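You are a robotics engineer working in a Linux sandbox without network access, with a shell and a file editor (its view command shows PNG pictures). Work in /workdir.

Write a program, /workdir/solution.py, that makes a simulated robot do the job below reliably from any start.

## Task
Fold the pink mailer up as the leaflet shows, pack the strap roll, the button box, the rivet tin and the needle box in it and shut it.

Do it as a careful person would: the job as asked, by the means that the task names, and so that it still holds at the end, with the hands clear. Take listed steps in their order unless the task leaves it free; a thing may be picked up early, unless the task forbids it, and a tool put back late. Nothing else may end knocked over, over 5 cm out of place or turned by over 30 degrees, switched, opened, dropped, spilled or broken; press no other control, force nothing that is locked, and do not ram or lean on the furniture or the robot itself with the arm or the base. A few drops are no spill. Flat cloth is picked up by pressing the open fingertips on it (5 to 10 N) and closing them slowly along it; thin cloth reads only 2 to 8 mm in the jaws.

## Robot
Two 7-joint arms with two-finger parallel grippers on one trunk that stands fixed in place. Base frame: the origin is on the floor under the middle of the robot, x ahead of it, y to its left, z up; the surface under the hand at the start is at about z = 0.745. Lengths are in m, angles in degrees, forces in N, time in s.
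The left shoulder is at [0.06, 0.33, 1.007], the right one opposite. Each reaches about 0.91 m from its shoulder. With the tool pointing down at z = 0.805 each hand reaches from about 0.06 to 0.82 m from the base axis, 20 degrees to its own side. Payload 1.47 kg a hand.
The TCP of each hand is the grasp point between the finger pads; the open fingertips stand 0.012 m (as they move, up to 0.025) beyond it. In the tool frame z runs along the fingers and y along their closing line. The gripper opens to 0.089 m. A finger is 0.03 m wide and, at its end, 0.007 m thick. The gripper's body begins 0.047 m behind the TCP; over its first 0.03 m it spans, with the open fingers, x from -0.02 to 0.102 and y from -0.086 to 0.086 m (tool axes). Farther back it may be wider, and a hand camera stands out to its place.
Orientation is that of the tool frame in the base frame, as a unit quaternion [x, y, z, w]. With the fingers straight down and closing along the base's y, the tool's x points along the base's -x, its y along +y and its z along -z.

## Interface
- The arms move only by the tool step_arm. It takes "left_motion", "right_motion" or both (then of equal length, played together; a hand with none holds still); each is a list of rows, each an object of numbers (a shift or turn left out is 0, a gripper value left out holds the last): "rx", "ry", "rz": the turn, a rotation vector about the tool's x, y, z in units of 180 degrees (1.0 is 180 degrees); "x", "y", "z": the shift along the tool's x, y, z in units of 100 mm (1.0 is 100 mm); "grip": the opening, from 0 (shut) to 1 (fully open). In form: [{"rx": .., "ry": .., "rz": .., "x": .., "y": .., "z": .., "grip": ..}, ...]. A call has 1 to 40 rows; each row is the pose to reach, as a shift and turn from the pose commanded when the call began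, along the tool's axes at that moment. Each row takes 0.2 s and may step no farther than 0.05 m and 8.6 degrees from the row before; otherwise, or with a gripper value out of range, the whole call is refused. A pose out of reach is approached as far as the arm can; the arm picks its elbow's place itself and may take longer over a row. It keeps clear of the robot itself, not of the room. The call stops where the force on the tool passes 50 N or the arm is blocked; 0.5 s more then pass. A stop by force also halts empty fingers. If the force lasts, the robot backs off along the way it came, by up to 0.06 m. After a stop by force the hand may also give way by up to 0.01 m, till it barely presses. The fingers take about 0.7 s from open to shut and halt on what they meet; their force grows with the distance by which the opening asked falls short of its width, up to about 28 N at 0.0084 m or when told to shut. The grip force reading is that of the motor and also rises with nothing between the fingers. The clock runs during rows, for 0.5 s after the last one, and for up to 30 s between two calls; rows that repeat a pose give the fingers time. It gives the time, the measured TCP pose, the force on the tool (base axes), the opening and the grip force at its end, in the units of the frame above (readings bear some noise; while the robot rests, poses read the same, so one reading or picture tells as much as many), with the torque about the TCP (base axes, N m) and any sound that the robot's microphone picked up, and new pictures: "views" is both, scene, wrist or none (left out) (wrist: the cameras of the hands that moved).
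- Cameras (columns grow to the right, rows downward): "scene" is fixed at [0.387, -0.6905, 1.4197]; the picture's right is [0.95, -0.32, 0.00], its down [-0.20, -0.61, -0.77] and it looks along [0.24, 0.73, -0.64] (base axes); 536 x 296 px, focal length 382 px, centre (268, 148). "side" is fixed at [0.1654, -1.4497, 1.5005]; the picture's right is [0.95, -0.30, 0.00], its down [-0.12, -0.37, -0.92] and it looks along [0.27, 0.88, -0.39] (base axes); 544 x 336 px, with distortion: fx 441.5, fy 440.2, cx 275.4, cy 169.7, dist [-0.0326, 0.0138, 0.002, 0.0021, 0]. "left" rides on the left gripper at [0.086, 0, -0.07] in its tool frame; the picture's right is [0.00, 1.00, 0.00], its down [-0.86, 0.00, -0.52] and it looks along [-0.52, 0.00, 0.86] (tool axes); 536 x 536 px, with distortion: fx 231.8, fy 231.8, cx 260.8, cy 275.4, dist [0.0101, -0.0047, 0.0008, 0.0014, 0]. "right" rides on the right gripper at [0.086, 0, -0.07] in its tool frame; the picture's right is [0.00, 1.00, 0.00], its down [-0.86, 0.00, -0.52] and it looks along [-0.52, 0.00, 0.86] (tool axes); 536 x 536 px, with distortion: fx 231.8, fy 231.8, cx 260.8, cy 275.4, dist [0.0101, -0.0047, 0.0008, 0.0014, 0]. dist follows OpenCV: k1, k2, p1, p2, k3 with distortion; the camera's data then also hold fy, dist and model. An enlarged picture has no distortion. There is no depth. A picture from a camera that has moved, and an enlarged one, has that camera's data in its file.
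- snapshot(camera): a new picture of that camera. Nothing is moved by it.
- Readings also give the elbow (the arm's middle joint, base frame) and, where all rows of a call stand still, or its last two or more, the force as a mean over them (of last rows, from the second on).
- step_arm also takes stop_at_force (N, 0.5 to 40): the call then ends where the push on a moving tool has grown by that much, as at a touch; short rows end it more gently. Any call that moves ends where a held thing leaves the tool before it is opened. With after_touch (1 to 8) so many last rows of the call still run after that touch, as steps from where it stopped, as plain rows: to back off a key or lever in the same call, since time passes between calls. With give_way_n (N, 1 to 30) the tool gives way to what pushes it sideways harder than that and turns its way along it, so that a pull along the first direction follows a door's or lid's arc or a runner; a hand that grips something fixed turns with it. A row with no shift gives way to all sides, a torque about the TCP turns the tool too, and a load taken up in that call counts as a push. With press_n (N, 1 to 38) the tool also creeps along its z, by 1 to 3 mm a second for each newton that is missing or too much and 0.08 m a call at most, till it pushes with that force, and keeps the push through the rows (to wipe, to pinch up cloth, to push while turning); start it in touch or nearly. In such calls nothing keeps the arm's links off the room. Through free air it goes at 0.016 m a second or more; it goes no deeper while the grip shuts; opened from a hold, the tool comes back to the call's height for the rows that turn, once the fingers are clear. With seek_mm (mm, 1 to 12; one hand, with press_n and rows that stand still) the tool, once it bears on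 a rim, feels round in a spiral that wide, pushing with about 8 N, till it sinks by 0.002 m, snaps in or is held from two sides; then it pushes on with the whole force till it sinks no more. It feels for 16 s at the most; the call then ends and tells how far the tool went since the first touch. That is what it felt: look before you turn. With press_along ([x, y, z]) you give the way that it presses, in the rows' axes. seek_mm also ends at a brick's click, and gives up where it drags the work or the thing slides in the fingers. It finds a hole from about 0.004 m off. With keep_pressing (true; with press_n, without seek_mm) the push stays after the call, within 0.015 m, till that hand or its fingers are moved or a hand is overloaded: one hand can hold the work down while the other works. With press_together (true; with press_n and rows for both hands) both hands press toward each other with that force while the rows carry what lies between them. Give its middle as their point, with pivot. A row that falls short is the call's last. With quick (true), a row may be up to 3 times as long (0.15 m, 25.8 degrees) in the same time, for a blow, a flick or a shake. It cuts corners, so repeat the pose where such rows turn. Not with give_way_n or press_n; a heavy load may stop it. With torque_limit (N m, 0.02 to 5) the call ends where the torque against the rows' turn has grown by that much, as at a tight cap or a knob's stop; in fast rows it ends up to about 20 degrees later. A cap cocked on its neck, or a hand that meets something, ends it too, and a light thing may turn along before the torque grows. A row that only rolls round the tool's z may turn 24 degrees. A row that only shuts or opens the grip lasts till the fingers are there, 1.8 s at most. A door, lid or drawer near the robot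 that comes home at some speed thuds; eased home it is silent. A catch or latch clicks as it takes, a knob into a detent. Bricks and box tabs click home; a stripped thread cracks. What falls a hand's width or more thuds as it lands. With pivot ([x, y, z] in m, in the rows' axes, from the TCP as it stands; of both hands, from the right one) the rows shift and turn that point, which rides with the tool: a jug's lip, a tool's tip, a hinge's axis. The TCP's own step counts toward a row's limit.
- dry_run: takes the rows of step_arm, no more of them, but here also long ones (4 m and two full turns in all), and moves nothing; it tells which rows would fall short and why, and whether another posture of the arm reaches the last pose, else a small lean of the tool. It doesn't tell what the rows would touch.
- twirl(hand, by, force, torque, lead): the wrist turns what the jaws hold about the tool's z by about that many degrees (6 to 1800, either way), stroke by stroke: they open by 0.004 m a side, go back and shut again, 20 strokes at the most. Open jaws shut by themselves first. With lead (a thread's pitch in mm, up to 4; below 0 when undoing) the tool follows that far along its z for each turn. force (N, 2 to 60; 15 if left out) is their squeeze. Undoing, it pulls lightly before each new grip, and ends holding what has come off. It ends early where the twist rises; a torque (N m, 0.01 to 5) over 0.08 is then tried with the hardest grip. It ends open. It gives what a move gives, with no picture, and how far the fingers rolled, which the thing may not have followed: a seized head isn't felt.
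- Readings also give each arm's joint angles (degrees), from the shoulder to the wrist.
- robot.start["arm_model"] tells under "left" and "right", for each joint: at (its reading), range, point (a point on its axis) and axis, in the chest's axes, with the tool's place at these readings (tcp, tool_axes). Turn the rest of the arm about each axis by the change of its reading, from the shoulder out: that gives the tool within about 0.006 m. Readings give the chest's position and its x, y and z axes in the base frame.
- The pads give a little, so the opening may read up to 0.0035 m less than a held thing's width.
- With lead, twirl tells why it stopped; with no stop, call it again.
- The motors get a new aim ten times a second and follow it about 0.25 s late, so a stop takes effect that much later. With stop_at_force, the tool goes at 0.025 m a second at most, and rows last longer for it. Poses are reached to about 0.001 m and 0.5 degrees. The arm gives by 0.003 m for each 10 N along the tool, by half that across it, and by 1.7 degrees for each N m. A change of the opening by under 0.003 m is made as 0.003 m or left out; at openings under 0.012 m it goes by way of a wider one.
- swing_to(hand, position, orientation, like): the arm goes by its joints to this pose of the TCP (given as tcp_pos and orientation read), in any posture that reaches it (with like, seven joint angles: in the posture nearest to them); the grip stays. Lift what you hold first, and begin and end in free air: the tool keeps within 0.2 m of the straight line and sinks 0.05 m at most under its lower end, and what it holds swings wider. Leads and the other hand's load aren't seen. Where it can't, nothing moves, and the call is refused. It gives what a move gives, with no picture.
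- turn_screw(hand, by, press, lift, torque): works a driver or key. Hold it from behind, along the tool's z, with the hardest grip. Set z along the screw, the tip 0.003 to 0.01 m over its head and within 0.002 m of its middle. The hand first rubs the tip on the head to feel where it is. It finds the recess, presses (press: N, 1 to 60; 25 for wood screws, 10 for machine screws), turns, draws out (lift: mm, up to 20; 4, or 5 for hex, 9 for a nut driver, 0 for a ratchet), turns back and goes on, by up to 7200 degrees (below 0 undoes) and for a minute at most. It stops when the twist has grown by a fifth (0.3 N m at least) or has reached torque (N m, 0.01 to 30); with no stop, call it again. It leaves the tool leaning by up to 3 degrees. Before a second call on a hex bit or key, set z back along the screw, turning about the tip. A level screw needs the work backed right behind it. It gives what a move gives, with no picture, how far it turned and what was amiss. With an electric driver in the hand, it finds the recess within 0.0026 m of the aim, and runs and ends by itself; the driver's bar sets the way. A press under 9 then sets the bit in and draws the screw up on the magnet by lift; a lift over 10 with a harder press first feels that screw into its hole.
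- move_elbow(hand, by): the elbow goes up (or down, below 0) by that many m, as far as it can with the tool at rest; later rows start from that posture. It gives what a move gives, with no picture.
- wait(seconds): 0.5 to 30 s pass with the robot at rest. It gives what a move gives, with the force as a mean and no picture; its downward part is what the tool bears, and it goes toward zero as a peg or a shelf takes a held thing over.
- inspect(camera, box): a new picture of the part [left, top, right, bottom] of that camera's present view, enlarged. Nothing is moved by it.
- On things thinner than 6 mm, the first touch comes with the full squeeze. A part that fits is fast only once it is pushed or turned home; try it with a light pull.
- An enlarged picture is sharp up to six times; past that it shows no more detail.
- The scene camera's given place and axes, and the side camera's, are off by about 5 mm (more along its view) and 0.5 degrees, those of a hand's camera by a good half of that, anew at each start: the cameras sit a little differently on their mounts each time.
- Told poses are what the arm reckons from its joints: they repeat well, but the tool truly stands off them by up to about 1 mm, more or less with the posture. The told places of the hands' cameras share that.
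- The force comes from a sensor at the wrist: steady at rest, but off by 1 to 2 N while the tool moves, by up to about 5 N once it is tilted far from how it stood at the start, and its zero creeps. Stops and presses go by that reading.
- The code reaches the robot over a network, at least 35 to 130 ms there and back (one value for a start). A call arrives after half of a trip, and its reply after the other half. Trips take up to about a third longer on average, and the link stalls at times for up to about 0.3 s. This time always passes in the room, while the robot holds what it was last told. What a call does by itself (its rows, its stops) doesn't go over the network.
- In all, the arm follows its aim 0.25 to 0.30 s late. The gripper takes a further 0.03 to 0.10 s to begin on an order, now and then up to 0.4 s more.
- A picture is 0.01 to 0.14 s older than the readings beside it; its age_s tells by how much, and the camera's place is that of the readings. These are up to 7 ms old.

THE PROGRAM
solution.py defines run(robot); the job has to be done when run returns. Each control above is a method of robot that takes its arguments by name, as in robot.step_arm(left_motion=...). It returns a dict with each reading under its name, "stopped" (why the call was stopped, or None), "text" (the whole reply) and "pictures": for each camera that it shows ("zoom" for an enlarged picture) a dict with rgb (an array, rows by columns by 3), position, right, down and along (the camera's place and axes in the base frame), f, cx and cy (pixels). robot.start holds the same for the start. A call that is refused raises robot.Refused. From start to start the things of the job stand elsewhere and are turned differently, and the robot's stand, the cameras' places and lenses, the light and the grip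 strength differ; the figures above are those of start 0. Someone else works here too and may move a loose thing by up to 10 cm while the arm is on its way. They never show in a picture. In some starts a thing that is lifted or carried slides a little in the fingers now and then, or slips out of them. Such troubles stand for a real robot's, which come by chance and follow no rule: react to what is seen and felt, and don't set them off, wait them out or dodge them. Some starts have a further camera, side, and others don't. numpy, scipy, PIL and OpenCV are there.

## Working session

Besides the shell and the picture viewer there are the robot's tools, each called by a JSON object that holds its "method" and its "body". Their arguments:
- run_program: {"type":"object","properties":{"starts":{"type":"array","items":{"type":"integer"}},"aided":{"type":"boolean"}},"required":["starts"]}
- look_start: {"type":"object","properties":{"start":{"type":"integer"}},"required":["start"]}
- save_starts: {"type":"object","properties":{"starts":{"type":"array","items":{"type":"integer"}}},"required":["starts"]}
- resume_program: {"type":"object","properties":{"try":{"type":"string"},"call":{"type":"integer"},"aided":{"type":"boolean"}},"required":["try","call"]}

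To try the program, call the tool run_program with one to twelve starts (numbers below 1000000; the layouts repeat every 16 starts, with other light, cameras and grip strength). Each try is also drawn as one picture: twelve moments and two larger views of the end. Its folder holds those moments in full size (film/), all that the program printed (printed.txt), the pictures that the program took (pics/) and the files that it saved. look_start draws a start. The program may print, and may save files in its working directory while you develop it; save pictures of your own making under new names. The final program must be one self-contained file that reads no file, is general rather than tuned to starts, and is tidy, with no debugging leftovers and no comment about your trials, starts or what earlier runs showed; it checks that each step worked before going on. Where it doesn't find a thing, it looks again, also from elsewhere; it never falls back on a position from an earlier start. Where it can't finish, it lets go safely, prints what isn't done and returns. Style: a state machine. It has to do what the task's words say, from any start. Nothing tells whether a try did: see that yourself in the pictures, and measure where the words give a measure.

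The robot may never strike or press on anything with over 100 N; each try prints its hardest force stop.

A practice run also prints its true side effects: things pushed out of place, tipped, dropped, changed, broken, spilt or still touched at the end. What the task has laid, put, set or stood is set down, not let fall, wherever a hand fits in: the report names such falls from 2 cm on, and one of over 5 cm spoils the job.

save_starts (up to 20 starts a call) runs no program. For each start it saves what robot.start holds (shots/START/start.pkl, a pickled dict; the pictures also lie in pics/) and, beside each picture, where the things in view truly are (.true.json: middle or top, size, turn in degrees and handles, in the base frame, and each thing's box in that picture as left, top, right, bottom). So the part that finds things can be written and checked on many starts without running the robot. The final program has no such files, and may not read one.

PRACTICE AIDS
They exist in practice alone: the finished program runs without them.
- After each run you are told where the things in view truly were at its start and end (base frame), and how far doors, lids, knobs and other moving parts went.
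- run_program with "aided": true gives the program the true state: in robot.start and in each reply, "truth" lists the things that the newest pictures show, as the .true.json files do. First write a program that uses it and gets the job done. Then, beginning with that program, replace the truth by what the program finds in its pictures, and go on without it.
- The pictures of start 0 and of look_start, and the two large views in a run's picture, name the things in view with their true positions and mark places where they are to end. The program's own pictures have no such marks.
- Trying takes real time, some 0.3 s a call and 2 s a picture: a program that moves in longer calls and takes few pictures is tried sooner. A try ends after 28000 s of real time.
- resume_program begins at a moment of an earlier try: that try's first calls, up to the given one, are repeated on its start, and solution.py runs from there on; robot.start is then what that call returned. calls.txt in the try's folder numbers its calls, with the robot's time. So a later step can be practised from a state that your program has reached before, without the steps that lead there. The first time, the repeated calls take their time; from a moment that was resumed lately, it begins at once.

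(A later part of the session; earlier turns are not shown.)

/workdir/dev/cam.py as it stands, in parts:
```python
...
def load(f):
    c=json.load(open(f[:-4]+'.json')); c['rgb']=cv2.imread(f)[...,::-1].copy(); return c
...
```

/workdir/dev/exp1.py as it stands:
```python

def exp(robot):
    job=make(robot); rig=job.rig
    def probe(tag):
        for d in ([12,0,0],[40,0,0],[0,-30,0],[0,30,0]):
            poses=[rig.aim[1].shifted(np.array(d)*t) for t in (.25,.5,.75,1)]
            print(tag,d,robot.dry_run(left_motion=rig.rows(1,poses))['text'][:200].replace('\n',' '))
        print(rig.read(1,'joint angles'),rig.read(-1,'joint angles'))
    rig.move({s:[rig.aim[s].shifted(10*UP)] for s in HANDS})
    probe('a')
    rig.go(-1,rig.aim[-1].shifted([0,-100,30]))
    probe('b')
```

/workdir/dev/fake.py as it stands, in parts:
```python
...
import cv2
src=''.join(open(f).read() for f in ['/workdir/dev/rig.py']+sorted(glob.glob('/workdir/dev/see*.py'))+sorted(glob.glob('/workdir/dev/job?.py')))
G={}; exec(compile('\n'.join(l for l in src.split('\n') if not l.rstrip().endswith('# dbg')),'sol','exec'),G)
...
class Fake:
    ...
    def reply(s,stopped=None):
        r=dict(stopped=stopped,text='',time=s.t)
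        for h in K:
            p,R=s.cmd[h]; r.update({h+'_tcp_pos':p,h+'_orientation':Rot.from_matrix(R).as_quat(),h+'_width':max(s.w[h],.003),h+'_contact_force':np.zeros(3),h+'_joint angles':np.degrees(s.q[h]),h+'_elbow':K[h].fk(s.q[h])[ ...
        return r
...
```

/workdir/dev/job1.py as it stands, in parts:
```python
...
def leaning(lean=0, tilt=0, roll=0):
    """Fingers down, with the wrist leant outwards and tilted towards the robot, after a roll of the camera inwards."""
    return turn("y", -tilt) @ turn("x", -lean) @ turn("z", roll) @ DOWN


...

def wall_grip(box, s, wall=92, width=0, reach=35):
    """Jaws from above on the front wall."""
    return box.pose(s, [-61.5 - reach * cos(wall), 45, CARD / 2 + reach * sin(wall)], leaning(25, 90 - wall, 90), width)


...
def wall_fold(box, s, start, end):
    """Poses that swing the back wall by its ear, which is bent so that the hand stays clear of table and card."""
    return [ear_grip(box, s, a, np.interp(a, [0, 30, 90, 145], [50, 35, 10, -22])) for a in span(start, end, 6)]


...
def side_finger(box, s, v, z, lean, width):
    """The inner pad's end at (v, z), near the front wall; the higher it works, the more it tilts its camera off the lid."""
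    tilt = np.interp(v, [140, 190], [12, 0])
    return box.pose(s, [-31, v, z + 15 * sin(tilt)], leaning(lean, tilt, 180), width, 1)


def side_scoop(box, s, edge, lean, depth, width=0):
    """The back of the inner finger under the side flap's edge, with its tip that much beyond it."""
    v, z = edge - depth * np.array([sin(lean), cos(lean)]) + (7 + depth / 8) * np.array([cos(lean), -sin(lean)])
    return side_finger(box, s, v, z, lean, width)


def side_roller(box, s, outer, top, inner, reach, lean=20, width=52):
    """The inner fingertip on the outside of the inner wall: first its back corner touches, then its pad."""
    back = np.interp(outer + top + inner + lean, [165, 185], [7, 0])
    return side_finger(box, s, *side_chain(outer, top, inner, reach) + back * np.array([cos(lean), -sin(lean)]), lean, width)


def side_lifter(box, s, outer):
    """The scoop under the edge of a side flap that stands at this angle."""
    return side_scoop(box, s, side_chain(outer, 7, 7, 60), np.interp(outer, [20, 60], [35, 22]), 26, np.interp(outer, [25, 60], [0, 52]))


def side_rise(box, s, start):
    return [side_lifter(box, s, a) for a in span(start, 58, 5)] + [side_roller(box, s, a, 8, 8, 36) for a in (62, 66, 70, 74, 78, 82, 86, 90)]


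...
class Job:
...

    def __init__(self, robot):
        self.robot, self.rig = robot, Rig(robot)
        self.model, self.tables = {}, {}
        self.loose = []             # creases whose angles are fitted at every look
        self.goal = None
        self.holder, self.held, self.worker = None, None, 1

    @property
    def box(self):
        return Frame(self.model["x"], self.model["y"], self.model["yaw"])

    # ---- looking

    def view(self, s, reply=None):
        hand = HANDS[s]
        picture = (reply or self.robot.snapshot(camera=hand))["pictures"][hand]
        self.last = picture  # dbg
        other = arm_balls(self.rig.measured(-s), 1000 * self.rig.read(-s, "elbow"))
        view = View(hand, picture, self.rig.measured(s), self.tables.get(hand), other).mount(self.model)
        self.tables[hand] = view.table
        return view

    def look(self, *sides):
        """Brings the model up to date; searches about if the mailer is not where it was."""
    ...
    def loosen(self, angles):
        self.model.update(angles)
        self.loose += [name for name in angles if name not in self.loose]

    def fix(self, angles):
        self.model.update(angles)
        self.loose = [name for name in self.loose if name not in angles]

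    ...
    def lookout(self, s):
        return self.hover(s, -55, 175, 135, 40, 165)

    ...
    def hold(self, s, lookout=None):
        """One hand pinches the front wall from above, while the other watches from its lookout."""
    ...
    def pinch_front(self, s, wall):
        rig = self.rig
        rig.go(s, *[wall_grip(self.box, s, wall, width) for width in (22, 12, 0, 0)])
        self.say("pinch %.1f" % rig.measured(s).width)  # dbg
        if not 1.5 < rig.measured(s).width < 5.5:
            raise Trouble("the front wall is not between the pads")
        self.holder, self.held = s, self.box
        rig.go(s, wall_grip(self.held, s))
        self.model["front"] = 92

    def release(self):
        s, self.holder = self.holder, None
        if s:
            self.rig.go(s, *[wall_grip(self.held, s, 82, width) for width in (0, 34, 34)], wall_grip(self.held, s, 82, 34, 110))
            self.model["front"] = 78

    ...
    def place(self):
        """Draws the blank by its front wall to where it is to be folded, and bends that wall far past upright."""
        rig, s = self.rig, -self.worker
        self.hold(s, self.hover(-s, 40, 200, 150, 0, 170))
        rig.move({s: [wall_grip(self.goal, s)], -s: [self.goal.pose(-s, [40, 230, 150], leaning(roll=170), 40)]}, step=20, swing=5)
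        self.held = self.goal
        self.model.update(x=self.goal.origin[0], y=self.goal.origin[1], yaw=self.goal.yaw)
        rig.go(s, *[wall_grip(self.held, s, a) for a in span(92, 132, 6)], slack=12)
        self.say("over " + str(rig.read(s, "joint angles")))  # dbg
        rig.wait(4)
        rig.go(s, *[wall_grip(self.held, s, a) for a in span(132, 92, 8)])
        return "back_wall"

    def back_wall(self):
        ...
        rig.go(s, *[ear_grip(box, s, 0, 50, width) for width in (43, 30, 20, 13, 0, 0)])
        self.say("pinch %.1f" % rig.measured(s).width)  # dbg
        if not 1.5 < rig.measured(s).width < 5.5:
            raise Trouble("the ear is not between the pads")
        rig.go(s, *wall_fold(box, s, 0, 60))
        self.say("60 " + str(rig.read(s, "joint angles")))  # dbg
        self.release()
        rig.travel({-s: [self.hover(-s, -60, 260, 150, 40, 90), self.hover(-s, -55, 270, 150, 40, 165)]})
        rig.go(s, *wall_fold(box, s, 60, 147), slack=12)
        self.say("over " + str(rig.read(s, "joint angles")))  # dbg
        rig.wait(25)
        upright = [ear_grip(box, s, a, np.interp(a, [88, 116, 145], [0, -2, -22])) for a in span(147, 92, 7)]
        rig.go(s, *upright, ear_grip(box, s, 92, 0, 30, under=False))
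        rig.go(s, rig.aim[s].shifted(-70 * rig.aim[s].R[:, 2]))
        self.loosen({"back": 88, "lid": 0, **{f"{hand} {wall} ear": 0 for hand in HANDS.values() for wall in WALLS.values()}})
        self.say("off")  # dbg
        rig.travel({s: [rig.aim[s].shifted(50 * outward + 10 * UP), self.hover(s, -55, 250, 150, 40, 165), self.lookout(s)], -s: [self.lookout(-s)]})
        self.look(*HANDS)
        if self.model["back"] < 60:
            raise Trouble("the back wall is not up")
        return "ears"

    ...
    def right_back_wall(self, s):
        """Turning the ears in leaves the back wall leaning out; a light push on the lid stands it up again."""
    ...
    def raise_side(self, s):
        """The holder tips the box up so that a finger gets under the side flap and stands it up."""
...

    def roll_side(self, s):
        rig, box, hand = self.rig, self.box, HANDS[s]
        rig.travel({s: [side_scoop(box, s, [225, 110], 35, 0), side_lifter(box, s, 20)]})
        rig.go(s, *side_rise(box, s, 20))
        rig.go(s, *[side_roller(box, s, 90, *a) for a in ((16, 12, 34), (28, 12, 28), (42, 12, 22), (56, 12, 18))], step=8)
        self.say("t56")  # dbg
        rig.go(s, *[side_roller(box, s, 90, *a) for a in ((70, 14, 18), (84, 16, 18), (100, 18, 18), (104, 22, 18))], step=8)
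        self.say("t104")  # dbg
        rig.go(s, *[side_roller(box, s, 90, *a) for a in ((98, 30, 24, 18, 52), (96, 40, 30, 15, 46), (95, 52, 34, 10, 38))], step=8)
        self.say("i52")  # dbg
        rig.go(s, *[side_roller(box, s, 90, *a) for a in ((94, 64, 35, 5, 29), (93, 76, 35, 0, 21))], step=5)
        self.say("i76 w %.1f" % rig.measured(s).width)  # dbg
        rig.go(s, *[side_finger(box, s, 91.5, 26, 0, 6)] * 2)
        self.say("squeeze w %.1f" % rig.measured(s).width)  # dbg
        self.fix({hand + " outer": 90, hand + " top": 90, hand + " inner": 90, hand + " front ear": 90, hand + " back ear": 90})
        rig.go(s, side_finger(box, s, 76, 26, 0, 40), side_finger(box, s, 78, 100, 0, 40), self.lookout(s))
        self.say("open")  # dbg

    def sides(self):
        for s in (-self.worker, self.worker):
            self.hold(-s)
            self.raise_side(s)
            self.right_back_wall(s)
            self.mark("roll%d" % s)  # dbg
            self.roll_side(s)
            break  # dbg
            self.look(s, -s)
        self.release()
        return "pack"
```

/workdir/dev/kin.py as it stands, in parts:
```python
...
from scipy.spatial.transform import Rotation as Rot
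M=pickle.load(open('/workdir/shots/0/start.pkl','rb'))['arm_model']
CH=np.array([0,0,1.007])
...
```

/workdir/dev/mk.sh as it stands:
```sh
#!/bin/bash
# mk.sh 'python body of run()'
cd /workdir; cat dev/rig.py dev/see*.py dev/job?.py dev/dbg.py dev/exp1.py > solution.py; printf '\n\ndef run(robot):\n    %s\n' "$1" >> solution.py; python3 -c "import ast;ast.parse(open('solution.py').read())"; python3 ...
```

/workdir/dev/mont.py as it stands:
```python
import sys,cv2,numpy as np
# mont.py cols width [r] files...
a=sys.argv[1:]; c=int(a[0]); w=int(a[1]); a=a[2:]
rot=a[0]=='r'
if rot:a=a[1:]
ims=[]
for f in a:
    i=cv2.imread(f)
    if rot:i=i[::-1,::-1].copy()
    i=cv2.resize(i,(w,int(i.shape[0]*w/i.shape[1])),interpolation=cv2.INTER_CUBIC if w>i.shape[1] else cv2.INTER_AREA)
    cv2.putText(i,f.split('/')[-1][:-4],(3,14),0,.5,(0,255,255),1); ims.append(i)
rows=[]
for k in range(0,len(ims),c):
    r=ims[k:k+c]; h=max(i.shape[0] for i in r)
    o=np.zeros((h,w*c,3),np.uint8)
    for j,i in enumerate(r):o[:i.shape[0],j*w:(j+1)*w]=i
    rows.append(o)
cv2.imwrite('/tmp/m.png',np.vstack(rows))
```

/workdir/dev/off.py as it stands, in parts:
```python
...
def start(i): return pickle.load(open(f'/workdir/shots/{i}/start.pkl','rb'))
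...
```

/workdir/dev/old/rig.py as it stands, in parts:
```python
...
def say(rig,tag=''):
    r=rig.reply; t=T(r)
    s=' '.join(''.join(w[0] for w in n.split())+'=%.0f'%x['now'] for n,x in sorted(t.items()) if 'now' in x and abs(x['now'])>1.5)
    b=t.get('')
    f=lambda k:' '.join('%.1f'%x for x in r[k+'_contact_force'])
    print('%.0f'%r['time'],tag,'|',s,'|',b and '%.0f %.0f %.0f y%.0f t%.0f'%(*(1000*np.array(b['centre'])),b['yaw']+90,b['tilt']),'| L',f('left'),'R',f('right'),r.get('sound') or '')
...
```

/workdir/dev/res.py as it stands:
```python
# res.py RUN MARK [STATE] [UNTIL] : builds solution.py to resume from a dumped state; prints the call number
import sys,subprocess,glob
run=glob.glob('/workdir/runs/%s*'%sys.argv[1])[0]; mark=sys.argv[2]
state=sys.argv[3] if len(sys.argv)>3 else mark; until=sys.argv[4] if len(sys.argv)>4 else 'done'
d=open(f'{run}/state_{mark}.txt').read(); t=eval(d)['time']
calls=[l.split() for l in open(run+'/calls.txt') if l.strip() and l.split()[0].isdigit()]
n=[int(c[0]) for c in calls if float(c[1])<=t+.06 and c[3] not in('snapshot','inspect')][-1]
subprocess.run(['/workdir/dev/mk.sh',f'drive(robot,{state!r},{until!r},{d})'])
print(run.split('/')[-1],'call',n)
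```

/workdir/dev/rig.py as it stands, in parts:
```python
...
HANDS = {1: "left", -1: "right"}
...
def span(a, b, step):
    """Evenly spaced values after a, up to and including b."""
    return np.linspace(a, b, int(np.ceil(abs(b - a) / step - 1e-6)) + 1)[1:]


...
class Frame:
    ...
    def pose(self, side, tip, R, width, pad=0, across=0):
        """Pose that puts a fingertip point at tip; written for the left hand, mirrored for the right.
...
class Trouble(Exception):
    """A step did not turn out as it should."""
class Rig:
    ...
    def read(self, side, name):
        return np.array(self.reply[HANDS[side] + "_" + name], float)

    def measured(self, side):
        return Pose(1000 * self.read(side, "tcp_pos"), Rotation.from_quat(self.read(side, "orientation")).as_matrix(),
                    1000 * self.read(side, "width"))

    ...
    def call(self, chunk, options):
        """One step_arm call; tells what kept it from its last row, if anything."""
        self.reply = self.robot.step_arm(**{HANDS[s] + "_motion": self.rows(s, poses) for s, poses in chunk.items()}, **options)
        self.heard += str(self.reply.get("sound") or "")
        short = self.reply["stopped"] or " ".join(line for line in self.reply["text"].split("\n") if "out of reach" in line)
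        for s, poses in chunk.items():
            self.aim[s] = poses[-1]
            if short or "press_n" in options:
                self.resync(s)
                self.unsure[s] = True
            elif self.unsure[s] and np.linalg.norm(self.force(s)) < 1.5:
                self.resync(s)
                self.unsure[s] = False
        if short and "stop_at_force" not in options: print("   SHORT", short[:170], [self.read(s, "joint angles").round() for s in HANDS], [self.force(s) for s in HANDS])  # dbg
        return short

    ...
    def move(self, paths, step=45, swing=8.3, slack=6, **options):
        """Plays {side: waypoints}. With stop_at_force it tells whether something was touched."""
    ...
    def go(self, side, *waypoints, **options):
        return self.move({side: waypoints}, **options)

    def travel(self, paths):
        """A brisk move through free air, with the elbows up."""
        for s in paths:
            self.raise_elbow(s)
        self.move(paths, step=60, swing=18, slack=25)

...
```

View /tmp/m.png

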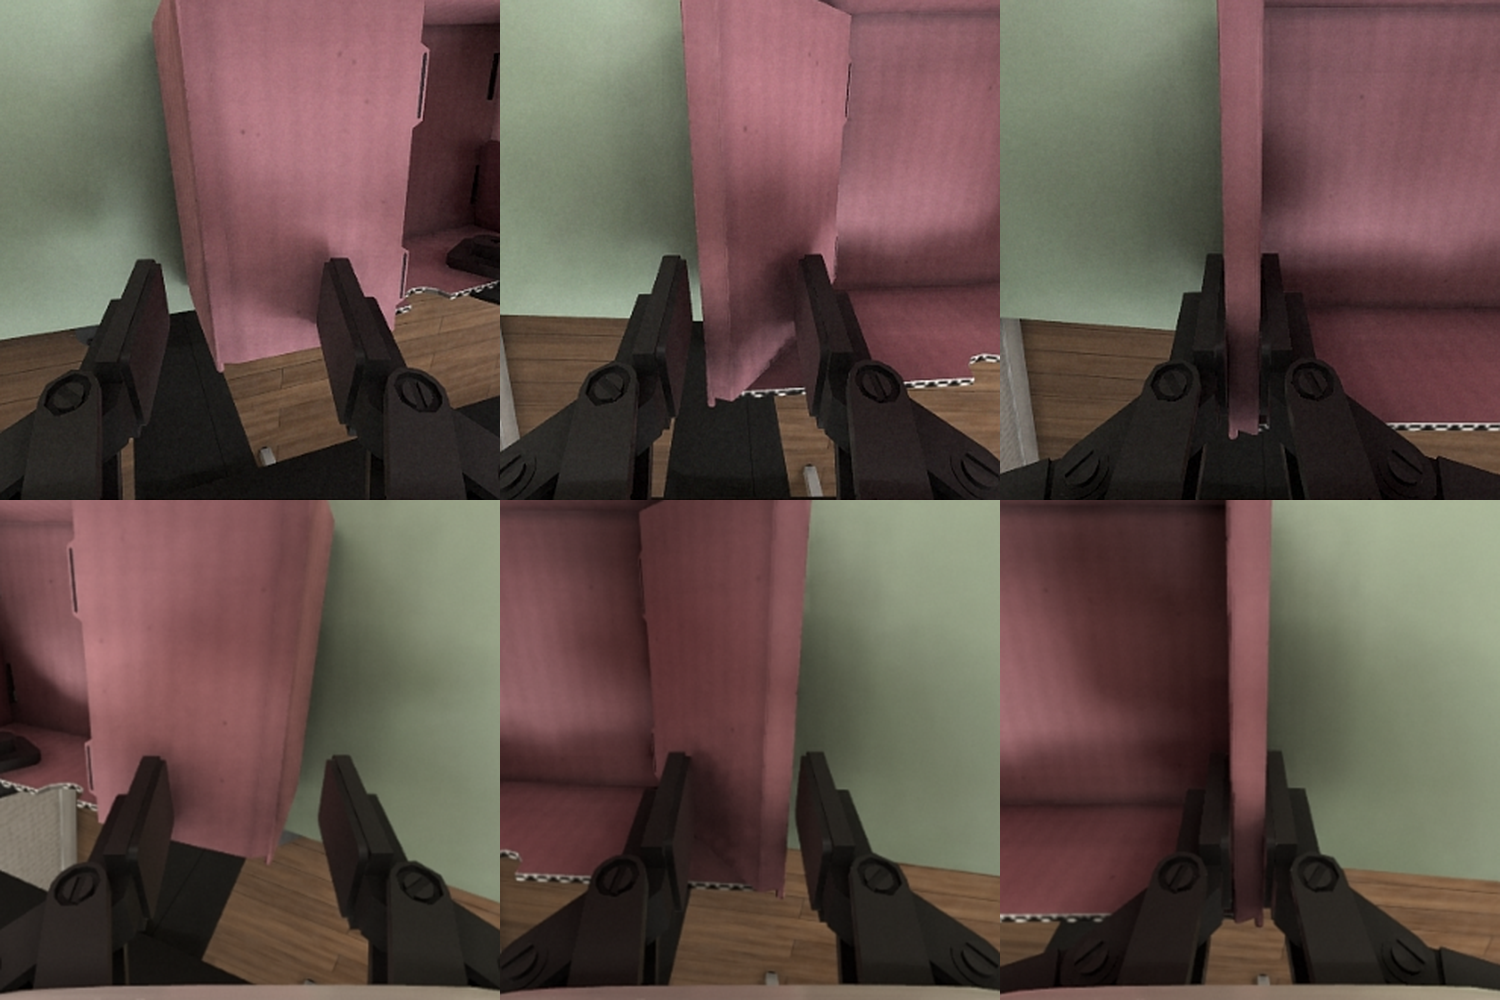

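```bash
cd /workdir; python3 - <<'E'
p='dev/job1.py'; s=open(p).read()
s=s.replace('''        rig.go(s, *side_rise(box, s, 20))
''','''        rig.move({s: side_rise(box, s, 20), -s: [wall_grip(self.held, -s, a) for a in span(92, 87, 1)]})
''')
open(p,'w').write(s)
E
python3 dev/res.py 044 sides sides pack
```

```text
044_start4 call 91
```

{"method": "resume_program", "body": {"try": "044_start4", "call": 91, "aided": true}}

```text
start 4: the program ran to its end; ended at 216 s after 18 calls; force stops 0; side effects: none; picture: runs/049_start4/film.png
truly, at the start (base frame, m): pink mailer middle [0.556, -0.031, 0.746], turned -85.0 degrees; strap roll middle [0.663, 0.293, 0.76], turned -91.0 degrees; pink mailer inside top [0.56, -0.03, 0.748], turned -85.0 degrees; button box middle [0.573, 0.298, 0.759], turned -96.0 degrees; rivet tin middle [0.657, -0.366, 0.759], turned -65.0 degrees; needle box middle [0.573, -0.4, 0.758], turned -71.0 degrees; pink mailer right front ear middle [0.475, -0.161, 0.746], turned to -0.0 degrees (shut 90.0, open 0.0); pink mailer right wall top middle [0.57, -0.195, 0.746], turned to 0.0 degrees (shut 90.0, open 0.0); pink mailer right outer wall middle [0.567, -0.16, 0.746], turned to 0.0 degrees (shut 90.0, open 0.0); pink mailer right inner wall middle [0.573, -0.229, 0.746], turned to 0.0 degrees (shut 90.0, open 0.0); pink mailer front wall middle [0.463, -0.039, 0.746], turned to 0.0 degrees (shut 90.0, open 0.0); pink mailer right back ear middle [0.658, -0.145, 0.746], turned to 0.0 degrees (shut 90.0, open 0.0); notions tray middle [0.615, -0.383, 0.75], turned -68.0 degrees; pink mailer left front ear middle [0.453, 0.083, 0.746], turned to -0.0 degrees (shut 90.0, open 0.0); pink mailer back wall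 middle [0.648, -0.023, 0.746], turned to -0.0 degrees (shut 90.0, open 0.0)
truly, at the end (base frame, m): pink mailer middle [0.484, -0.058, 0.746], turned -84.0 degrees; strap roll middle [0.663, 0.293, 0.76], turned -91.0 degrees; pink mailer inside top [0.488, -0.058, 0.748], turned -84.0 degrees; button box middle [0.573, 0.298, 0.759], turned -96.0 degrees; rivet tin middle [0.657, -0.366, 0.759], turned -65.0 degrees; needle box middle [0.573, -0.4, 0.758], turned -71.0 degrees; pink mailer right front ear middle [0.451, -0.156, 0.782], turned to 92.9 degrees (shut 90.0, open 0.0); pink mailer front wall middle [0.415, -0.065, 0.777], turned to 76.0 degrees (shut 90.0, open 0.0); pink mailer left inner wall middle [0.472, 0.056, 0.823], turned to 38.7 degrees (shut 90.0, open 0.0); pink mailer left wall top middle [0.47, 0.079, 0.799], turned to 48.1 degrees (shut 90.0, open 0.0); pink mailer left front ear middle [0.432, 0.032, 0.782], turned to 89.3 degrees (shut 90.0, open 0.0); pink mailer left lid wing middle [0.547, 0.059, 0.87], turned to 1.5 degrees (shut 90.0, open 0.0); pink mailer left outer wall middle [0.472, 0.06, 0.771], turned to 50.5 degrees (shut 90.0, open 0.0); pink mailer right back ear middle [0.532, -0.153, 0.78], turned to 80.1 degrees (shut 90.0, open 0.0); pink mailer lid middle [0.559, -0.051, 0.869], turned to 1.0 degrees (shut 90.0, open 0.0); pink mailer right lid wing middle [0.57, -0.16, 0.87], turned to 0.0 degrees (shut 90.0, open 0.0)
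truly, parts that move: pink mailer right front ear turns from 90 (shut) to 0 (open) degrees: -0 at the start, -0 to 92.9 on the way, 92.9 at the end; pink mailer right wall top turns from 90 (shut) to 0 (open) degrees: 0 at the start, 0 to 0.5 on the way, 0.5 at the end; pink mailer right outer wall turns from 90 (shut) to 0 (open) degrees: 0 at the start, 0 to 0.4 on the way, 0.2 at the end; pink mailer right inner wall turns from 90 (shut) to 0 (open) degrees: 0 at the start, 0 to 0.3 on the way, 0.3 at the end; pink mailer front wall turns from 90 (shut) to 0 (open) degrees: 0 at the start, 0 to 91.8 on the way, 76 at the end; pink mailer right back ear turns from 90 (shut) to 0 (open) degrees: 0 at the start, 0 to 80.1 on the way, 80.1 at the end; pink mailer left front ear turns from 90 (shut) to 0 (open) degrees: -0 at the start, -0 to 90.2 on the way, 89.3 at the end; pink mailer back wall turns from 90 (shut) to 0 (open) degrees: -0 at the start, -0 to 85.1 on the way, 83.4 at the end
== sides 179.8
181 SEEN 484.3 -56.5 y5.6 b=71 f=93 lbe=84 lfe=91 l=-4 rbe=77 rfe=93 mis 0.00 | b=68 f=92 lfe=90 rbe=80 rfe=93 | 484 -58 747 y6 t0 | L -0.2 0.4 0.0 R -0.5 0.7 3.0 
184 under | b=68 f=70 lfe=90 lo=3 rbe=80 rfe=93 Z b=24 li=28 rbe=40 | 479 -60 770 y6 t22 | L 0.0 4.1 -0.2 R -0.1 -3.3 -0.3 
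192 raised | b=69 f=92 lfe=90 lo=43 rbe=80 rfe=93 | 484 -58 747 y6 t0 | L -0.3 0.4 0.2 R -0.7 0.0 1.3 
199 righted | b=85 f=92 lfe=90 rbe=80 rfe=93 Z b=32 li=68 rbe=32 | 484 -58 747 y6 t0 | L -0.7 0.0 0.3 R -1.2 -1.6 4.8 
207 t56 | f=87 lbe=90 lfe=90 li=12 lo=90 lt=49 rbe=80 rfe=93 | 484 -58 746 y6 t0 | L 0.6 0.8 4.5 R 0.0 0.1 3.4 
209 t104 | f=87 lbe=90 lfe=90 li=40 lo=90 lt=79 rbe=80 rfe=93 | 484 -58 746 y6 t0 | L 0.1 0.5 6.2 R -0.2 0.2 3.6 
210 i52 | f=87 lbe=90 lfe=90 li=57 lo=90 lt=90 rbe=80 rfe=93 | 484 -58 746 y6 t0 | L -0.9 -1.9 2.3 R -0.4 0.7 3.3 
212 i76 w 21.1 | f=87 lbe=90 lfe=90 li=71 lo=89 lt=92 rbe=80 rfe=93 | 484 -57 746 y6 t0 | L -0.6 -3.4 3.1 R -0.1 3.3 3.2 
212 squeeze w 18.0 | f=87 lbe=89 lfe=89 li=79 lo=89 lt=86 rbe=80 rfe=93 | 484 -56 746 y6 t0 | L -2.9 -2.8 12.4 R 0.2 3.6 2.5 
214 open | b=83 f=87 lfe=89 li=39 lt=48 rbe=80 rfe=93 | 484 -58 746 y6 t0 | L -0.3 0.3 0.4 R -0.8 -0.8 3.6
```

```bash
cd /workdir; python3 - <<'E'
p='dev/job1.py'; s=open(p).read()
a=s.index("        rig.go(s, *[side_roller(box, s, 90, *a) for a in ((98, 30"); b=s.index('        self.fix({hand + " outer"')
s=s[:a]+'''        rig.go(s, *[side_roller(box, s, 90, *a) for a in ((96, 34, 24, 18, 52), (92, 44, 32, 14, 46), (90, 54, 40, 8, 40), (90, 64, 47, 2, 32))], step=8)
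        self.say("i64 w %.1f" % rig.measured(s).width)  # dbg
        rig.go(s, *[side_finger(box, s, 99.5 - w, 14, 0, w) for w in (26, 22, 18, 14)], *[side_finger(box, s, 92.5, 14, 0, 4)] * 3)
        self.say("squeeze w %.1f g %.1f" % (rig.measured(s).width, rig.read(s, "grasp_force")))  # dbg
        for z in (18, 22, 14, 8, 3):
            rig.go(s, side_finger(box, s, 92.5, z, 0, 4), step=2)
            self.say("z%d w %.1f" % (z, rig.measured(s).width))  # dbg
'''+s[b:]
open(p,'w').write(s)
E
python3 dev/res.py 044 sides sides pack
```

```text
044_start4 call 91
```

{"method": "resume_program", "body": {"try": "044_start4", "call": 91, "aided": true}}

```text
start 4: the program ran to its end; ended at 222 s after 22 calls; force stops 0; side effects: none; picture: runs/050_start4/film.png
truly, at the start (base frame, m): pink mailer middle [0.556, -0.031, 0.746], turned -85.0 degrees; strap roll middle [0.663, 0.293, 0.76], turned -91.0 degrees; pink mailer inside top [0.56, -0.03, 0.748], turned -85.0 degrees; button box middle [0.573, 0.298, 0.759], turned -96.0 degrees; rivet tin middle [0.657, -0.366, 0.759], turned -65.0 degrees; needle box middle [0.573, -0.4, 0.758], turned -71.0 degrees; pink mailer right front ear middle [0.475, -0.161, 0.746], turned to -0.0 degrees (shut 90.0, open 0.0); pink mailer right wall top middle [0.57, -0.195, 0.746], turned to 0.0 degrees (shut 90.0, open 0.0); pink mailer right outer wall middle [0.567, -0.16, 0.746], turned to 0.0 degrees (shut 90.0, open 0.0); pink mailer right inner wall middle [0.573, -0.229, 0.746], turned to 0.0 degrees (shut 90.0, open 0.0); pink mailer front wall middle [0.463, -0.039, 0.746], turned to 0.0 degrees (shut 90.0, open 0.0); pink mailer right back ear middle [0.658, -0.145, 0.746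], turned to 0.0 degrees (shut 90.0, open 0.0); notions tray middle [0.615, -0.383, 0.75], turned -68.0 degrees; pink mailer left front ear middle [0.453, 0.083, 0.746], turned to -0.0 degrees (shut 90.0, open 0.0); pink mailer back wall middle [0.648, -0.023, 0.746], turned to -0.0 degrees (shut 90.0, open 0.0)
truly, at the end (base frame, m): pink mailer middle [0.48, -0.059, 0.746], turned -84.0 degrees; strap roll middle [0.663, 0.293, 0.76], turned -91.0 degrees; pink mailer inside top [0.484, -0.058, 0.748], turned -84.0 degrees; button box middle [0.573, 0.298, 0.759], turned -96.0 degrees; rivet tin middle [0.657, -0.366, 0.759], turned -65.0 degrees; needle box middle [0.573, -0.4, 0.758], turned -71.0 degrees; pink mailer front wall middle [0.417, -0.065, 0.778], turned to 87.3 degrees (shut 90.0, open 0.0); pink mailer right front ear middle [0.454, -0.155, 0.778], turned to 92.9 degrees (shut 90.0, open 0.0); pink mailer left wall top middle [0.471, 0.036, 0.81], turned to 79.9 degrees (shut 90.0, open 0.0); pink mailer left lid wing middle [0.535, 0.058, 0.87], turned to 1.4 degrees (shut 90.0, open 0.0); pink mailer left front ear middle [0.435, 0.033, 0.778], turned to 89.5 degrees (shut 90.0, open 0.0); pink mailer lid middle [0.546, -0.052, 0.869], turned to 0.2 degrees (shut 90.0, open 0.0); pink mailer right lid wing middle [0.557, -0.162, 0.87], turned to 0.0 degrees (shut 90.0, open 0.0); pink mailer left outer wall middle [0.47, 0.039, 0.778], turned to 89.6 degrees (shut 90.0, open 0.0); pink mailer right back ear middle [0.525, -0.154, 0.778], turned to 80.1 degrees (shut 90.0, open 0.0); pink mailer left inner wall middle [0.471, 0.032, 0.78], turned to 99.4 degrees (shut 90.0, open 0.0)
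truly, parts that move: pink mailer right front ear turns from 90 (shut) to 0 (open) degrees: -0 at the start, -0 to 92.9 on the way, 92.9 at the end; pink mailer right wall top turns from 90 (shut) to 0 (open) degrees: 0 at the start, 0 to 0.5 on the way, 0.5 at the end; pink mailer right outer wall turns from 90 (shut) to 0 (open) degrees: 0 at the start, 0 to 0.7 on the way, 0.7 at the end; pink mailer right inner wall turns from 90 (shut) to 0 (open) degrees: 0 at the start, 0 to 0.3 on the way, 0.3 at the end; pink mailer front wall turns from 90 (shut) to 0 (open) degrees: 0 at the start, 0 to 91.8 on the way, 87.3 at the end; pink mailer right back ear turns from 90 (shut) to 0 (open) degrees: 0 at the start, 0 to 80.1 on the way, 80.1 at the end; pink mailer left front ear turns from 90 (shut) to 0 (open) degrees: -0 at the start, -0 to 90.2 on the way, 89.5 at the end; pink mailer back wall turns from 90 (shut) to 0 (open) degrees: -0 at the start, -0 to 87.5 on the way, 87.5 at the end
== sides 179.8
181 SEEN 484.3 -56.5 y5.6 b=71 f=93 lbe=84 lfe=91 l=-4 rbe=77 rfe=93 mis 0.00 | b=68 f=92 lfe=90 rbe=80 rfe=93 | 484 -58 747 y6 t0 | L -0.2 0.4 0.0 R -0.5 0.7 3.0 
184 under | b=68 f=70 lfe=90 lo=2 rbe=80 rfe=93 Z b=24 li=26 rbe=42 | 480 -61 770 y6 t22 | L -0.3 4.7 -0.2 R 0.0 -3.6 -0.3 
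191 raised | b=69 f=92 lfe=90 lo=43 rbe=80 rfe=93 | 484 -58 747 y6 t0 | L -0.6 0.4 0.2 R 0.3 0.4 2.4 
199 righted | b=85 f=92 lfe=90 rbe=80 rfe=93 Z b=32 li=68 rbe=32 | 484 -58 747 y6 t0 | L -0.6 0.2 0.3 R 0.0 0.4 3.1 
207 t56 | f=87 lbe=90 lfe=90 li=12 lo=90 lt=49 rbe=80 rfe=93 | 484 -58 746 y6 t0 | L -0.1 1.2 4.2 R -0.5 0.3 3.0 
209 t104 | f=87 lbe=90 lfe=90 li=35 lo=90 lt=83 rbe=80 rfe=93 | 484 -58 746 y6 t0 | L -0.5 0.4 6.0 R -0.4 0.3 3.3 
210 i64 w 31.7 | f=87 lbe=90 lfe=90 li=62 lo=90 lt=92 rbe=80 rfe=93 | 484 -58 746 y6 t0 | L 0.4 -1.0 2.1 R -0.4 1.0 3.1 
212 squeeze w 9.7 g 16.8 | f=87 lbe=90 lfe=90 li=107 lo=90 lt=73 rbe=80 rfe=93 | 484 -58 746 y6 t0 | L -1.5 0.8 9.6 R -0.6 0.7 3.1 
214 z18 w 9.7 | f=87 lbe=90 lfe=90 li=107 lo=90 lt=73 rbe=80 rfe=93 | 484 -58 747 y6 t0 | L 1.2 -1.6 1.4 R -1.2 0.5 3.7 
214 z22 w 9.7 | f=87 lbe=90 lfe=90 li=107 lo=90 lt=73 rbe=80 rfe=93 | 483 -56 747 y6 t1 | L 0.5 -0.7 -3.0 R -1.2 1.2 4.2 
216 z14 w 9.7 | f=87 lbe=90 lfe=90 li=107 lo=90 lt=73 rbe=80 rfe=93 | 484 -57 746 y6 t0 | L -1.6 1.9 8.8 R -0.2 1.6 2.6 
217 z8 w 9.7 | f=87 lbe=90 lfe=90 li=100 lo=90 lt=80 rbe=80 rfe=93 | 484 -57 746 y6 t0 | L -6.0 4.8 20.2 R 0.1 1.7 2.2 
218 z3 w 9.7 | f=87 lbe=90 lfe=90 li=100 lo=90 lt=80 rbe=80 rfe=93 | 484 -57 746 y6 t0 | L -4.1 4.2 21.3 R 0.5 1.8 2.3 
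220 open | b=88 f=87 lfe=90 lt=80 rbe=80 rfe=93 | 484 -58 747 y6 t0 | L -0.6 0.0 0.2 R -0.3 -0.8 4.3
```

```bash
cd /workdir; grep -ril "sound\|click\|thud" runs/*/printed.txt | head; python3 - <<'E'
import pickle
s=pickle.load(open('/workdir/shots/0/start.pkl','rb')); print(list(s.keys()))
p='dev/rig.py'; s=open(p).read()
s=s.replace('''        self.heard += str(self.reply.get("sound") or "")
''','''        self.heard += " ".join(line for line in self.reply["text"].split("\\n") if re.search("sound|click|thud|heard|microph", line))
''')
open(p,'w').write(s)
p='dev/job1.py'; s=open(p).read()
a=s.index("        for z in (18, 22, 14, 8, 3):"); b=s.index('        self.fix({hand + " outer"')
s=s[:a]+'''        for z in (10, 6, 3):
            rig.go(s, side_finger(box, s, 92.5, z, 0, 4), step=2)
            self.say("z%d w %.1f" % (z, rig.measured(s).width))  # dbg
'''+s[b:]
s=s.replace('''        rig.go(s, side_finger(box, s, 76, 26, 0, 40), side_finger(box, s, 78, 100, 0, 40), self.lookout(s))
        self.say("open")  # dbg
''','''        rig.go(s, side_finger(box, s, 78, 14, 0, 34), side_finger(box, s, 78, 85, 0, 34))
        self.say("open")  # dbg
        presser = lambda z: box.pose(s, [-31, 94.5, z + 3], leaning(0, 12, 180), 0)
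        rig.go(s, presser(85), presser(85), presser(72))
        for z in (64, 60, 56, 53):
            rig.go(s, presser(z), step=2)
            self.say("press%d" % z)  # dbg
        rig.go(s, presser(100), self.lookout(s))
        self.say("off")  # dbg
''')
open(p,'w').write(s)
E
python3 dev/res.py 044 sides sides pack
```

```text
['stopped', 'text', 'time', 'left_tcp_pos', 'left_orientation', 'left_contact_force', 'left_torque', 'left_width', 'left_grasp_force', 'left_joint angles', 'left_elbow', 'right_tcp_pos', 'right_orientation', 'right_contact_force', 'right_torque', 'right_width', 'right_grasp_force', 'right_joint angles', 'right_elbow', 'chest position', 'chest axes', 'pictures', 'arm_model']
044_start4 call 91
```

{"method": "resume_program", "body": {"try": "044_start4", "call": 91, "aided": true}}

```text
start 4: the program ran to its end; ended at 229 s after 26 calls; force stops 0; side effects: none; picture: runs/051_start4/film.png
truly, at the start (base frame, m): pink mailer middle [0.556, -0.031, 0.746], turned -85.0 degrees; strap roll middle [0.663, 0.293, 0.76], turned -91.0 degrees; pink mailer inside top [0.56, -0.03, 0.748], turned -85.0 degrees; button box middle [0.573, 0.298, 0.759], turned -96.0 degrees; rivet tin middle [0.657, -0.366, 0.759], turned -65.0 degrees; needle box middle [0.573, -0.4, 0.758], turned -71.0 degrees; pink mailer right front ear middle [0.475, -0.161, 0.746], turned to -0.0 degrees (shut 90.0, open 0.0); pink mailer right wall top middle [0.57, -0.195, 0.746], turned to 0.0 degrees (shut 90.0, open 0.0); pink mailer right outer wall middle [0.567, -0.16, 0.746], turned to 0.0 degrees (shut 90.0, open 0.0); pink mailer right inner wall middle [0.573, -0.229, 0.746], turned to 0.0 degrees (shut 90.0, open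 0.0); pink mailer front wall middle [0.463, -0.039, 0.746], turned to 0.0 degrees (shut 90.0, open 0.0); pink mailer right back ear middle [0.658, -0.145, 0.746], turned to 0.0 degrees (shut 90.0, open 0.0); notions tray middle [0.615, -0.383, 0.75], turned -68.0 degrees; pink mailer left front ear middle [0.453, 0.083, 0.746], turned to -0.0 degrees (shut 90.0, open 0.0); pink mailer back wall middle [0.648, -0.023, 0.746], turned to -0.0 degrees (shut 90.0, open 0.0)
truly, at the end (base frame, m): pink mailer middle [0.48, -0.058, 0.746], turned -84.0 degrees; strap roll middle [0.663, 0.293, 0.76], turned -91.0 degrees; pink mailer inside top [0.484, -0.057, 0.748], turned -84.0 degrees; button box middle [0.573, 0.298, 0.759], turned -96.0 degrees; rivet tin middle [0.657, -0.366, 0.759], turned -65.0 degrees; needle box middle [0.573, -0.4, 0.758], turned -71.0 degrees; pink mailer front wall middle [0.417, -0.064, 0.778], turned to 87.3 degrees (shut 90.0, open 0.0); pink mailer right front ear middle [0.454, -0.155, 0.778], turned to 92.9 degrees (shut 90.0, open 0.0); pink mailer left wall top middle [0.469, 0.037, 0.81], turned to 89.1 degrees (shut 90.0, open 0.0); pink mailer left lid wing middle [0.533, 0.059, 0.87], turned to 1.4 degrees (shut 90.0, open 0.0); pink mailer left front ear middle [0.434, 0.033, 0.778], turned to 89.5 degrees (shut 90.0, open 0.0); pink mailer lid middle [0.545, -0.051, 0.869], turned to 0.2 degrees (shut 90.0, open 0.0); pink mailer right lid wing middle [0.557, -0.161, 0.87], turned to 0.0 degrees (shut 90.0, open 0.0); pink mailer left outer wall middle [0.469, 0.04, 0.778], turned to 89.5 degrees (shut 90.0, open 0.0); pink mailer right back ear middle [0.525, -0.153, 0.778], turned to 80.1 degrees (shut 90.0, open 0.0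); pink mailer left inner wall middle [0.47, 0.033, 0.779], turned to 90.3 degrees (shut 90.0, open 0.0)
truly, parts that move: pink mailer right front ear turns from 90 (shut) to 0 (open) degrees: -0 at the start, -0 to 92.9 on the way, 92.9 at the end; pink mailer right wall top turns from 90 (shut) to 0 (open) degrees: 0 at the start, 0 to 0.5 on the way, 0.5 at the end; pink mailer right outer wall turns from 90 (shut) to 0 (open) degrees: 0 at the start, 0 to 0.4 on the way, 0.3 at the end; pink mailer right inner wall turns from 90 (shut) to 0 (open) degrees: 0 at the start, 0 to 0.3 on the way, 0.3 at the end; pink mailer front wall turns from 90 (shut) to 0 (open) degrees: 0 at the start, 0 to 91.8 on the way, 87.3 at the end; pink mailer right back ear turns from 90 (shut) to 0 (open) degrees: 0 at the start, 0 to 80.1 on the way, 80.1 at the end; pink mailer left front ear turns from 90 (shut) to 0 (open) degrees: -0 at the start, -0 to 91 on the way, 89.5 at the end; pink mailer back wall turns from 90 (shut) to 0 (open) degrees: -0 at the start, -0 to 87.9 on the way, 87.9 at the end
== sides 179.8
181 SEEN 484.3 -56.5 y5.6 b=71 f=93 lbe=84 lfe=91 l=-4 rbe=77 rfe=93 mis 0.00 | b=68 f=92 lfe=90 rbe=80 rfe=93 | 484 -58 747 y6 t0 | L -0.2 0.4 0.0 R -0.5 0.7 3.0 
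184 under | f=70 lbe=84 lfe=90 lo=3 rbe=80 rfe=93 Z lbe=42 li=30 rbe=40 | 479 -59 770 y6 t22 | L -0.7 1.2 -0.1 R 0.3 -0.7 -0.6 
192 raised | b=69 f=92 lfe=90 lo=43 rbe=80 rfe=93 | 484 -58 747 y6 t0 | L -0.4 0.4 0.3 R -0.8 -0.3 3.4 
200 righted | b=85 f=92 lfe=90 rbe=80 rfe=93 Z b=32 li=68 rbe=32 | 484 -58 746 y6 t0 | L -0.2 0.5 -0.1 R -0.8 0.1 3.8 
210 t56 | f=87 lbe=90 lfe=90 li=13 lo=90 lt=48 rbe=80 rfe=93 | 484 -58 746 y6 t0 | L 0.4 0.6 4.7 R -0.2 -0.3 3.3 
211 t104 | f=87 lbe=90 lfe=90 li=39 lo=90 lt=78 rbe=80 rfe=93 | 484 -58 746 y6 t0 | L 0.0 0.0 6.2 R 0.0 -0.3 3.6 
213 i64 w 32.3 | f=87 lbe=90 lfe=90 li=65 lo=90 lt=89 rbe=80 rfe=93 | 484 -58 746 y6 t0 | L -1.0 -0.6 1.7 R 0.1 1.5 2.2 
215 squeeze w 9.2 g 18.5 | f=87 lbe=90 lfe=90 li=106 lo=90 lt=74 rbe=80 rfe=93 | 484 -58 746 y6 t0 | L -1.2 0.5 7.7 R -1.1 1.1 3.3 
216 z10 w 9.2 | f=87 lbe=90 lfe=90 li=106 lo=90 lt=74 rbe=80 rfe=93 | 484 -58 746 y6 t0 | L -4.9 3.0 17.6 R -0.9 1.1 3.2 
218 z6 w 9.7 | f=87 lbe=90 lfe=90 li=100 lo=90 lt=80 rbe=80 rfe=93 | 484 -58 746 y6 t0 | L -3.5 2.5 18.3 R -0.4 1.1 3.2 heard: click, click
218 z3 w 9.7 | f=87 lbe=90 lfe=90 li=100 lo=90 lt=80 rbe=80 rfe=93 | 484 -58 746 y6 t0 | L -3.0 2.5 19.3 R -0.5 1.3 3.4 
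220 open | f=87 lbe=90 lfe=90 li=99 lo=90 lt=80 rbe=80 rfe=93 | 484 -58 747 y6 t0 | L 0.0 0.5 0.3 R -1.1 0.0 4.0 
223 press64 | f=87 lbe=90 lfe=90 li=99 lo=90 lt=80 rbe=80 rfe=93 | 484 -58 746 y6 t0 | L -1.9 1.2 7.0 R 0.0 0.2 3.0 
224 press60 | f=87 lbe=90 lfe=90 li=99 lo=90 lt=80 rbe=80 rfe=93 | 484 -58 746 y6 t0 | L -6.8 4.3 17.4 R 0.5 0.2 2.4 
225 press56 | f=87 lbe=90 lfe=90 li=95 lo=90 lt=84 rbe=80 rfe=93 | 484 -58 746 y6 t0 | L -7.4 5.3 24.1 R 0.9 0.3 2.2 
226 press53 | f=87 lbe=90 lfe=91 li=90 lo=90 lt=89 rbe=80 rfe=93 | 484 -58 746 y6 t0 | L -10.0 7.1 30.7 R 1.4 -0.3 2.0 
227 off | b=88 f=87 lfe=90 lt=89 rbe=80 rfe=93 | 484 -58 747 y6 t0 | L -0.2 0.2 0.1 R -0.4 -1.4 4.1
```

```bash
cd /workdir
python3 - <<'E'
p='dev/job1.py'; s=open(p).read()
a=s.index("    def roll_side(self, s):")
s=s[:a]+'''    def roll_side(self, s):
        """Rolls the flap over the ears: the upper crease is bent first, by a push close to it."""
        rig, box = self.rig, self.box
        rig.travel({s: [side_scoop(box, s, [225, 110], 35, 0), side_lifter(box, s, 20)]})
        rig.move({s: side_rise(box, s, 20), -s: [wall_grip(self.held, -s, 87.5)]})
        bends = ((16, 12, 34), (28, 12, 28), (42, 12, 22), (56, 12, 18), (70, 14, 18), (84, 16, 18), (100, 18, 18), (104, 22, 18),
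                 (96, 34, 24, 18, 52), (92, 44, 32, 14, 46), (90, 54, 40, 8, 40), (90, 64, 47, 2, 32))
        rig.go(s, *[side_roller(box, s, 90, *bend) for bend in bends], step=8)
        self.say("rolled")  # dbg
        self.seat_tabs(s)
        presser = lambda z: box.pose(s, [-31, 94.5, z + 3], leaning(0, 12, 180), 0)
        rig.go(s, side_finger(box, s, 78, 14, 0, 34), side_finger(box, s, 78, 85, 0, 34), presser(85), presser(85), presser(70))
        rig.go(s, presser(52), presser(52), step=3)
        self.say("pressed")  # dbg
        rig.go(s, presser(100), self.lookout(s))
        self.fix({f"{HANDS[s]} {name}": 90 for name in ("outer", "top", "inner", "front ear", "back ear")})

    def seat_tabs(self, s):
        """Squeezes the double wall low down and drags its inner side to the floor, till the tabs click."""
        rig, box = self.rig, self.box
        rig.heard = ""
        for _ in range(3):
            rig.go(s, *[side_finger(box, s, 99.5 - width, 15, 0, width) for width in (26, 22, 18, 14)], *[side_finger(box, s, 94.5, 15, 0, 0)] * 3)
            if rig.measured(s).width < 13:
                rig.go(s, side_finger(box, s, 94.5, 3, 0, 0), step=1.5)
            if "click" in rig.heard:
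                self.say("seated w %.1f" % rig.measured(s).width)  # dbg
                return
            self.say("no click w %.1f" % rig.measured(s).width)  # dbg
            rig.go(s, *[side_finger(box, s, 75, z, 0, 28) for z in (8, 8, 15)])
        raise Trouble("the tabs of a side wall do not click in")

    def sides(self):
        for s in (-self.worker, self.worker):
            if self.model.get(HANDS[s] + " inner") != 90:
                self.hold(-s)
                self.raise_side(s)
                if self.model.get(HANDS[-s] + " inner") != 90:
                    self.right_back_wall(s)
                self.roll_side(s)
                self.look(s, -s)
        self.release()
        return "pack"
'''
s=s.replace('self.loosen({"back": 88, "lid": 0, **','self.loosen({"back": 88, **')
s=s.replace("rig.go(s, *wall_fold(box, s, 60, 147), slack=12)","rig.go(s, *wall_fold(box, s, 60, 149), slack=12)").replace("span(147, 92, 7)","span(149, 92, 7)")
s=s.replace('''        self.rig.go(s, *[wall_grip(self.held, s, 82, width) for width in (0, 34, 34)], wall_grip(self.held, s, 82, 34, 110))
            self.model["front"] = 78''','''        self.rig.go(s, *[wall_grip(self.held, s, self.rest, width) for width in (0, 34, 34)], wall_grip(self.held, s, self.rest, 34, 110))
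            self.model["front"] = self.rest''')
s=s.replace('''    # ---- looking
''','''    @property
    def rest(self):
        """The angle at which the front wall stands by itself: a rolled side wall locks it."""
        return 88 if any(self.model.get(hand + " inner") == 90 for hand in HANDS.values()) else 80

    # ---- looking
''')
s=s.replace('''        rig.go(s, wall_grip(self.held, s))
        self.model["front"] = 92
''','''        self.model["front"] = 88
        rig.go(s, wall_grip(self.held, s))
''')
s=s.replace("def wall_grip(box, s, wall=92,","def wall_grip(box, s, wall=88,").replace("span(92, 132, 6)","span(88, 134, 6)").replace("span(132, 92, 8)","span(134, 88, 8)")
s=s.replace('''        rig.move({s: side_rise(box, s, 20), -s: [wall_grip(self.held, -s, 87.5)]})
''','''        rig.go(s, *side_rise(box, s, 20))
''')
open(p,'w').write(s)
E
dev/mk.sh "drive(robot,until='pack')"; ls runs/044_start4/pics | head; python3 dev/mont.py 2 700 runs/044_start4/fit02_left.jpg runs/044_start4/fit02_right.jpg
```

```text
000_left.json
000_left.png
000_right.json
000_right.png
000_scene.json
000_scene.png
000_side.json
000_side.png
005_left.json
005_left.png
```

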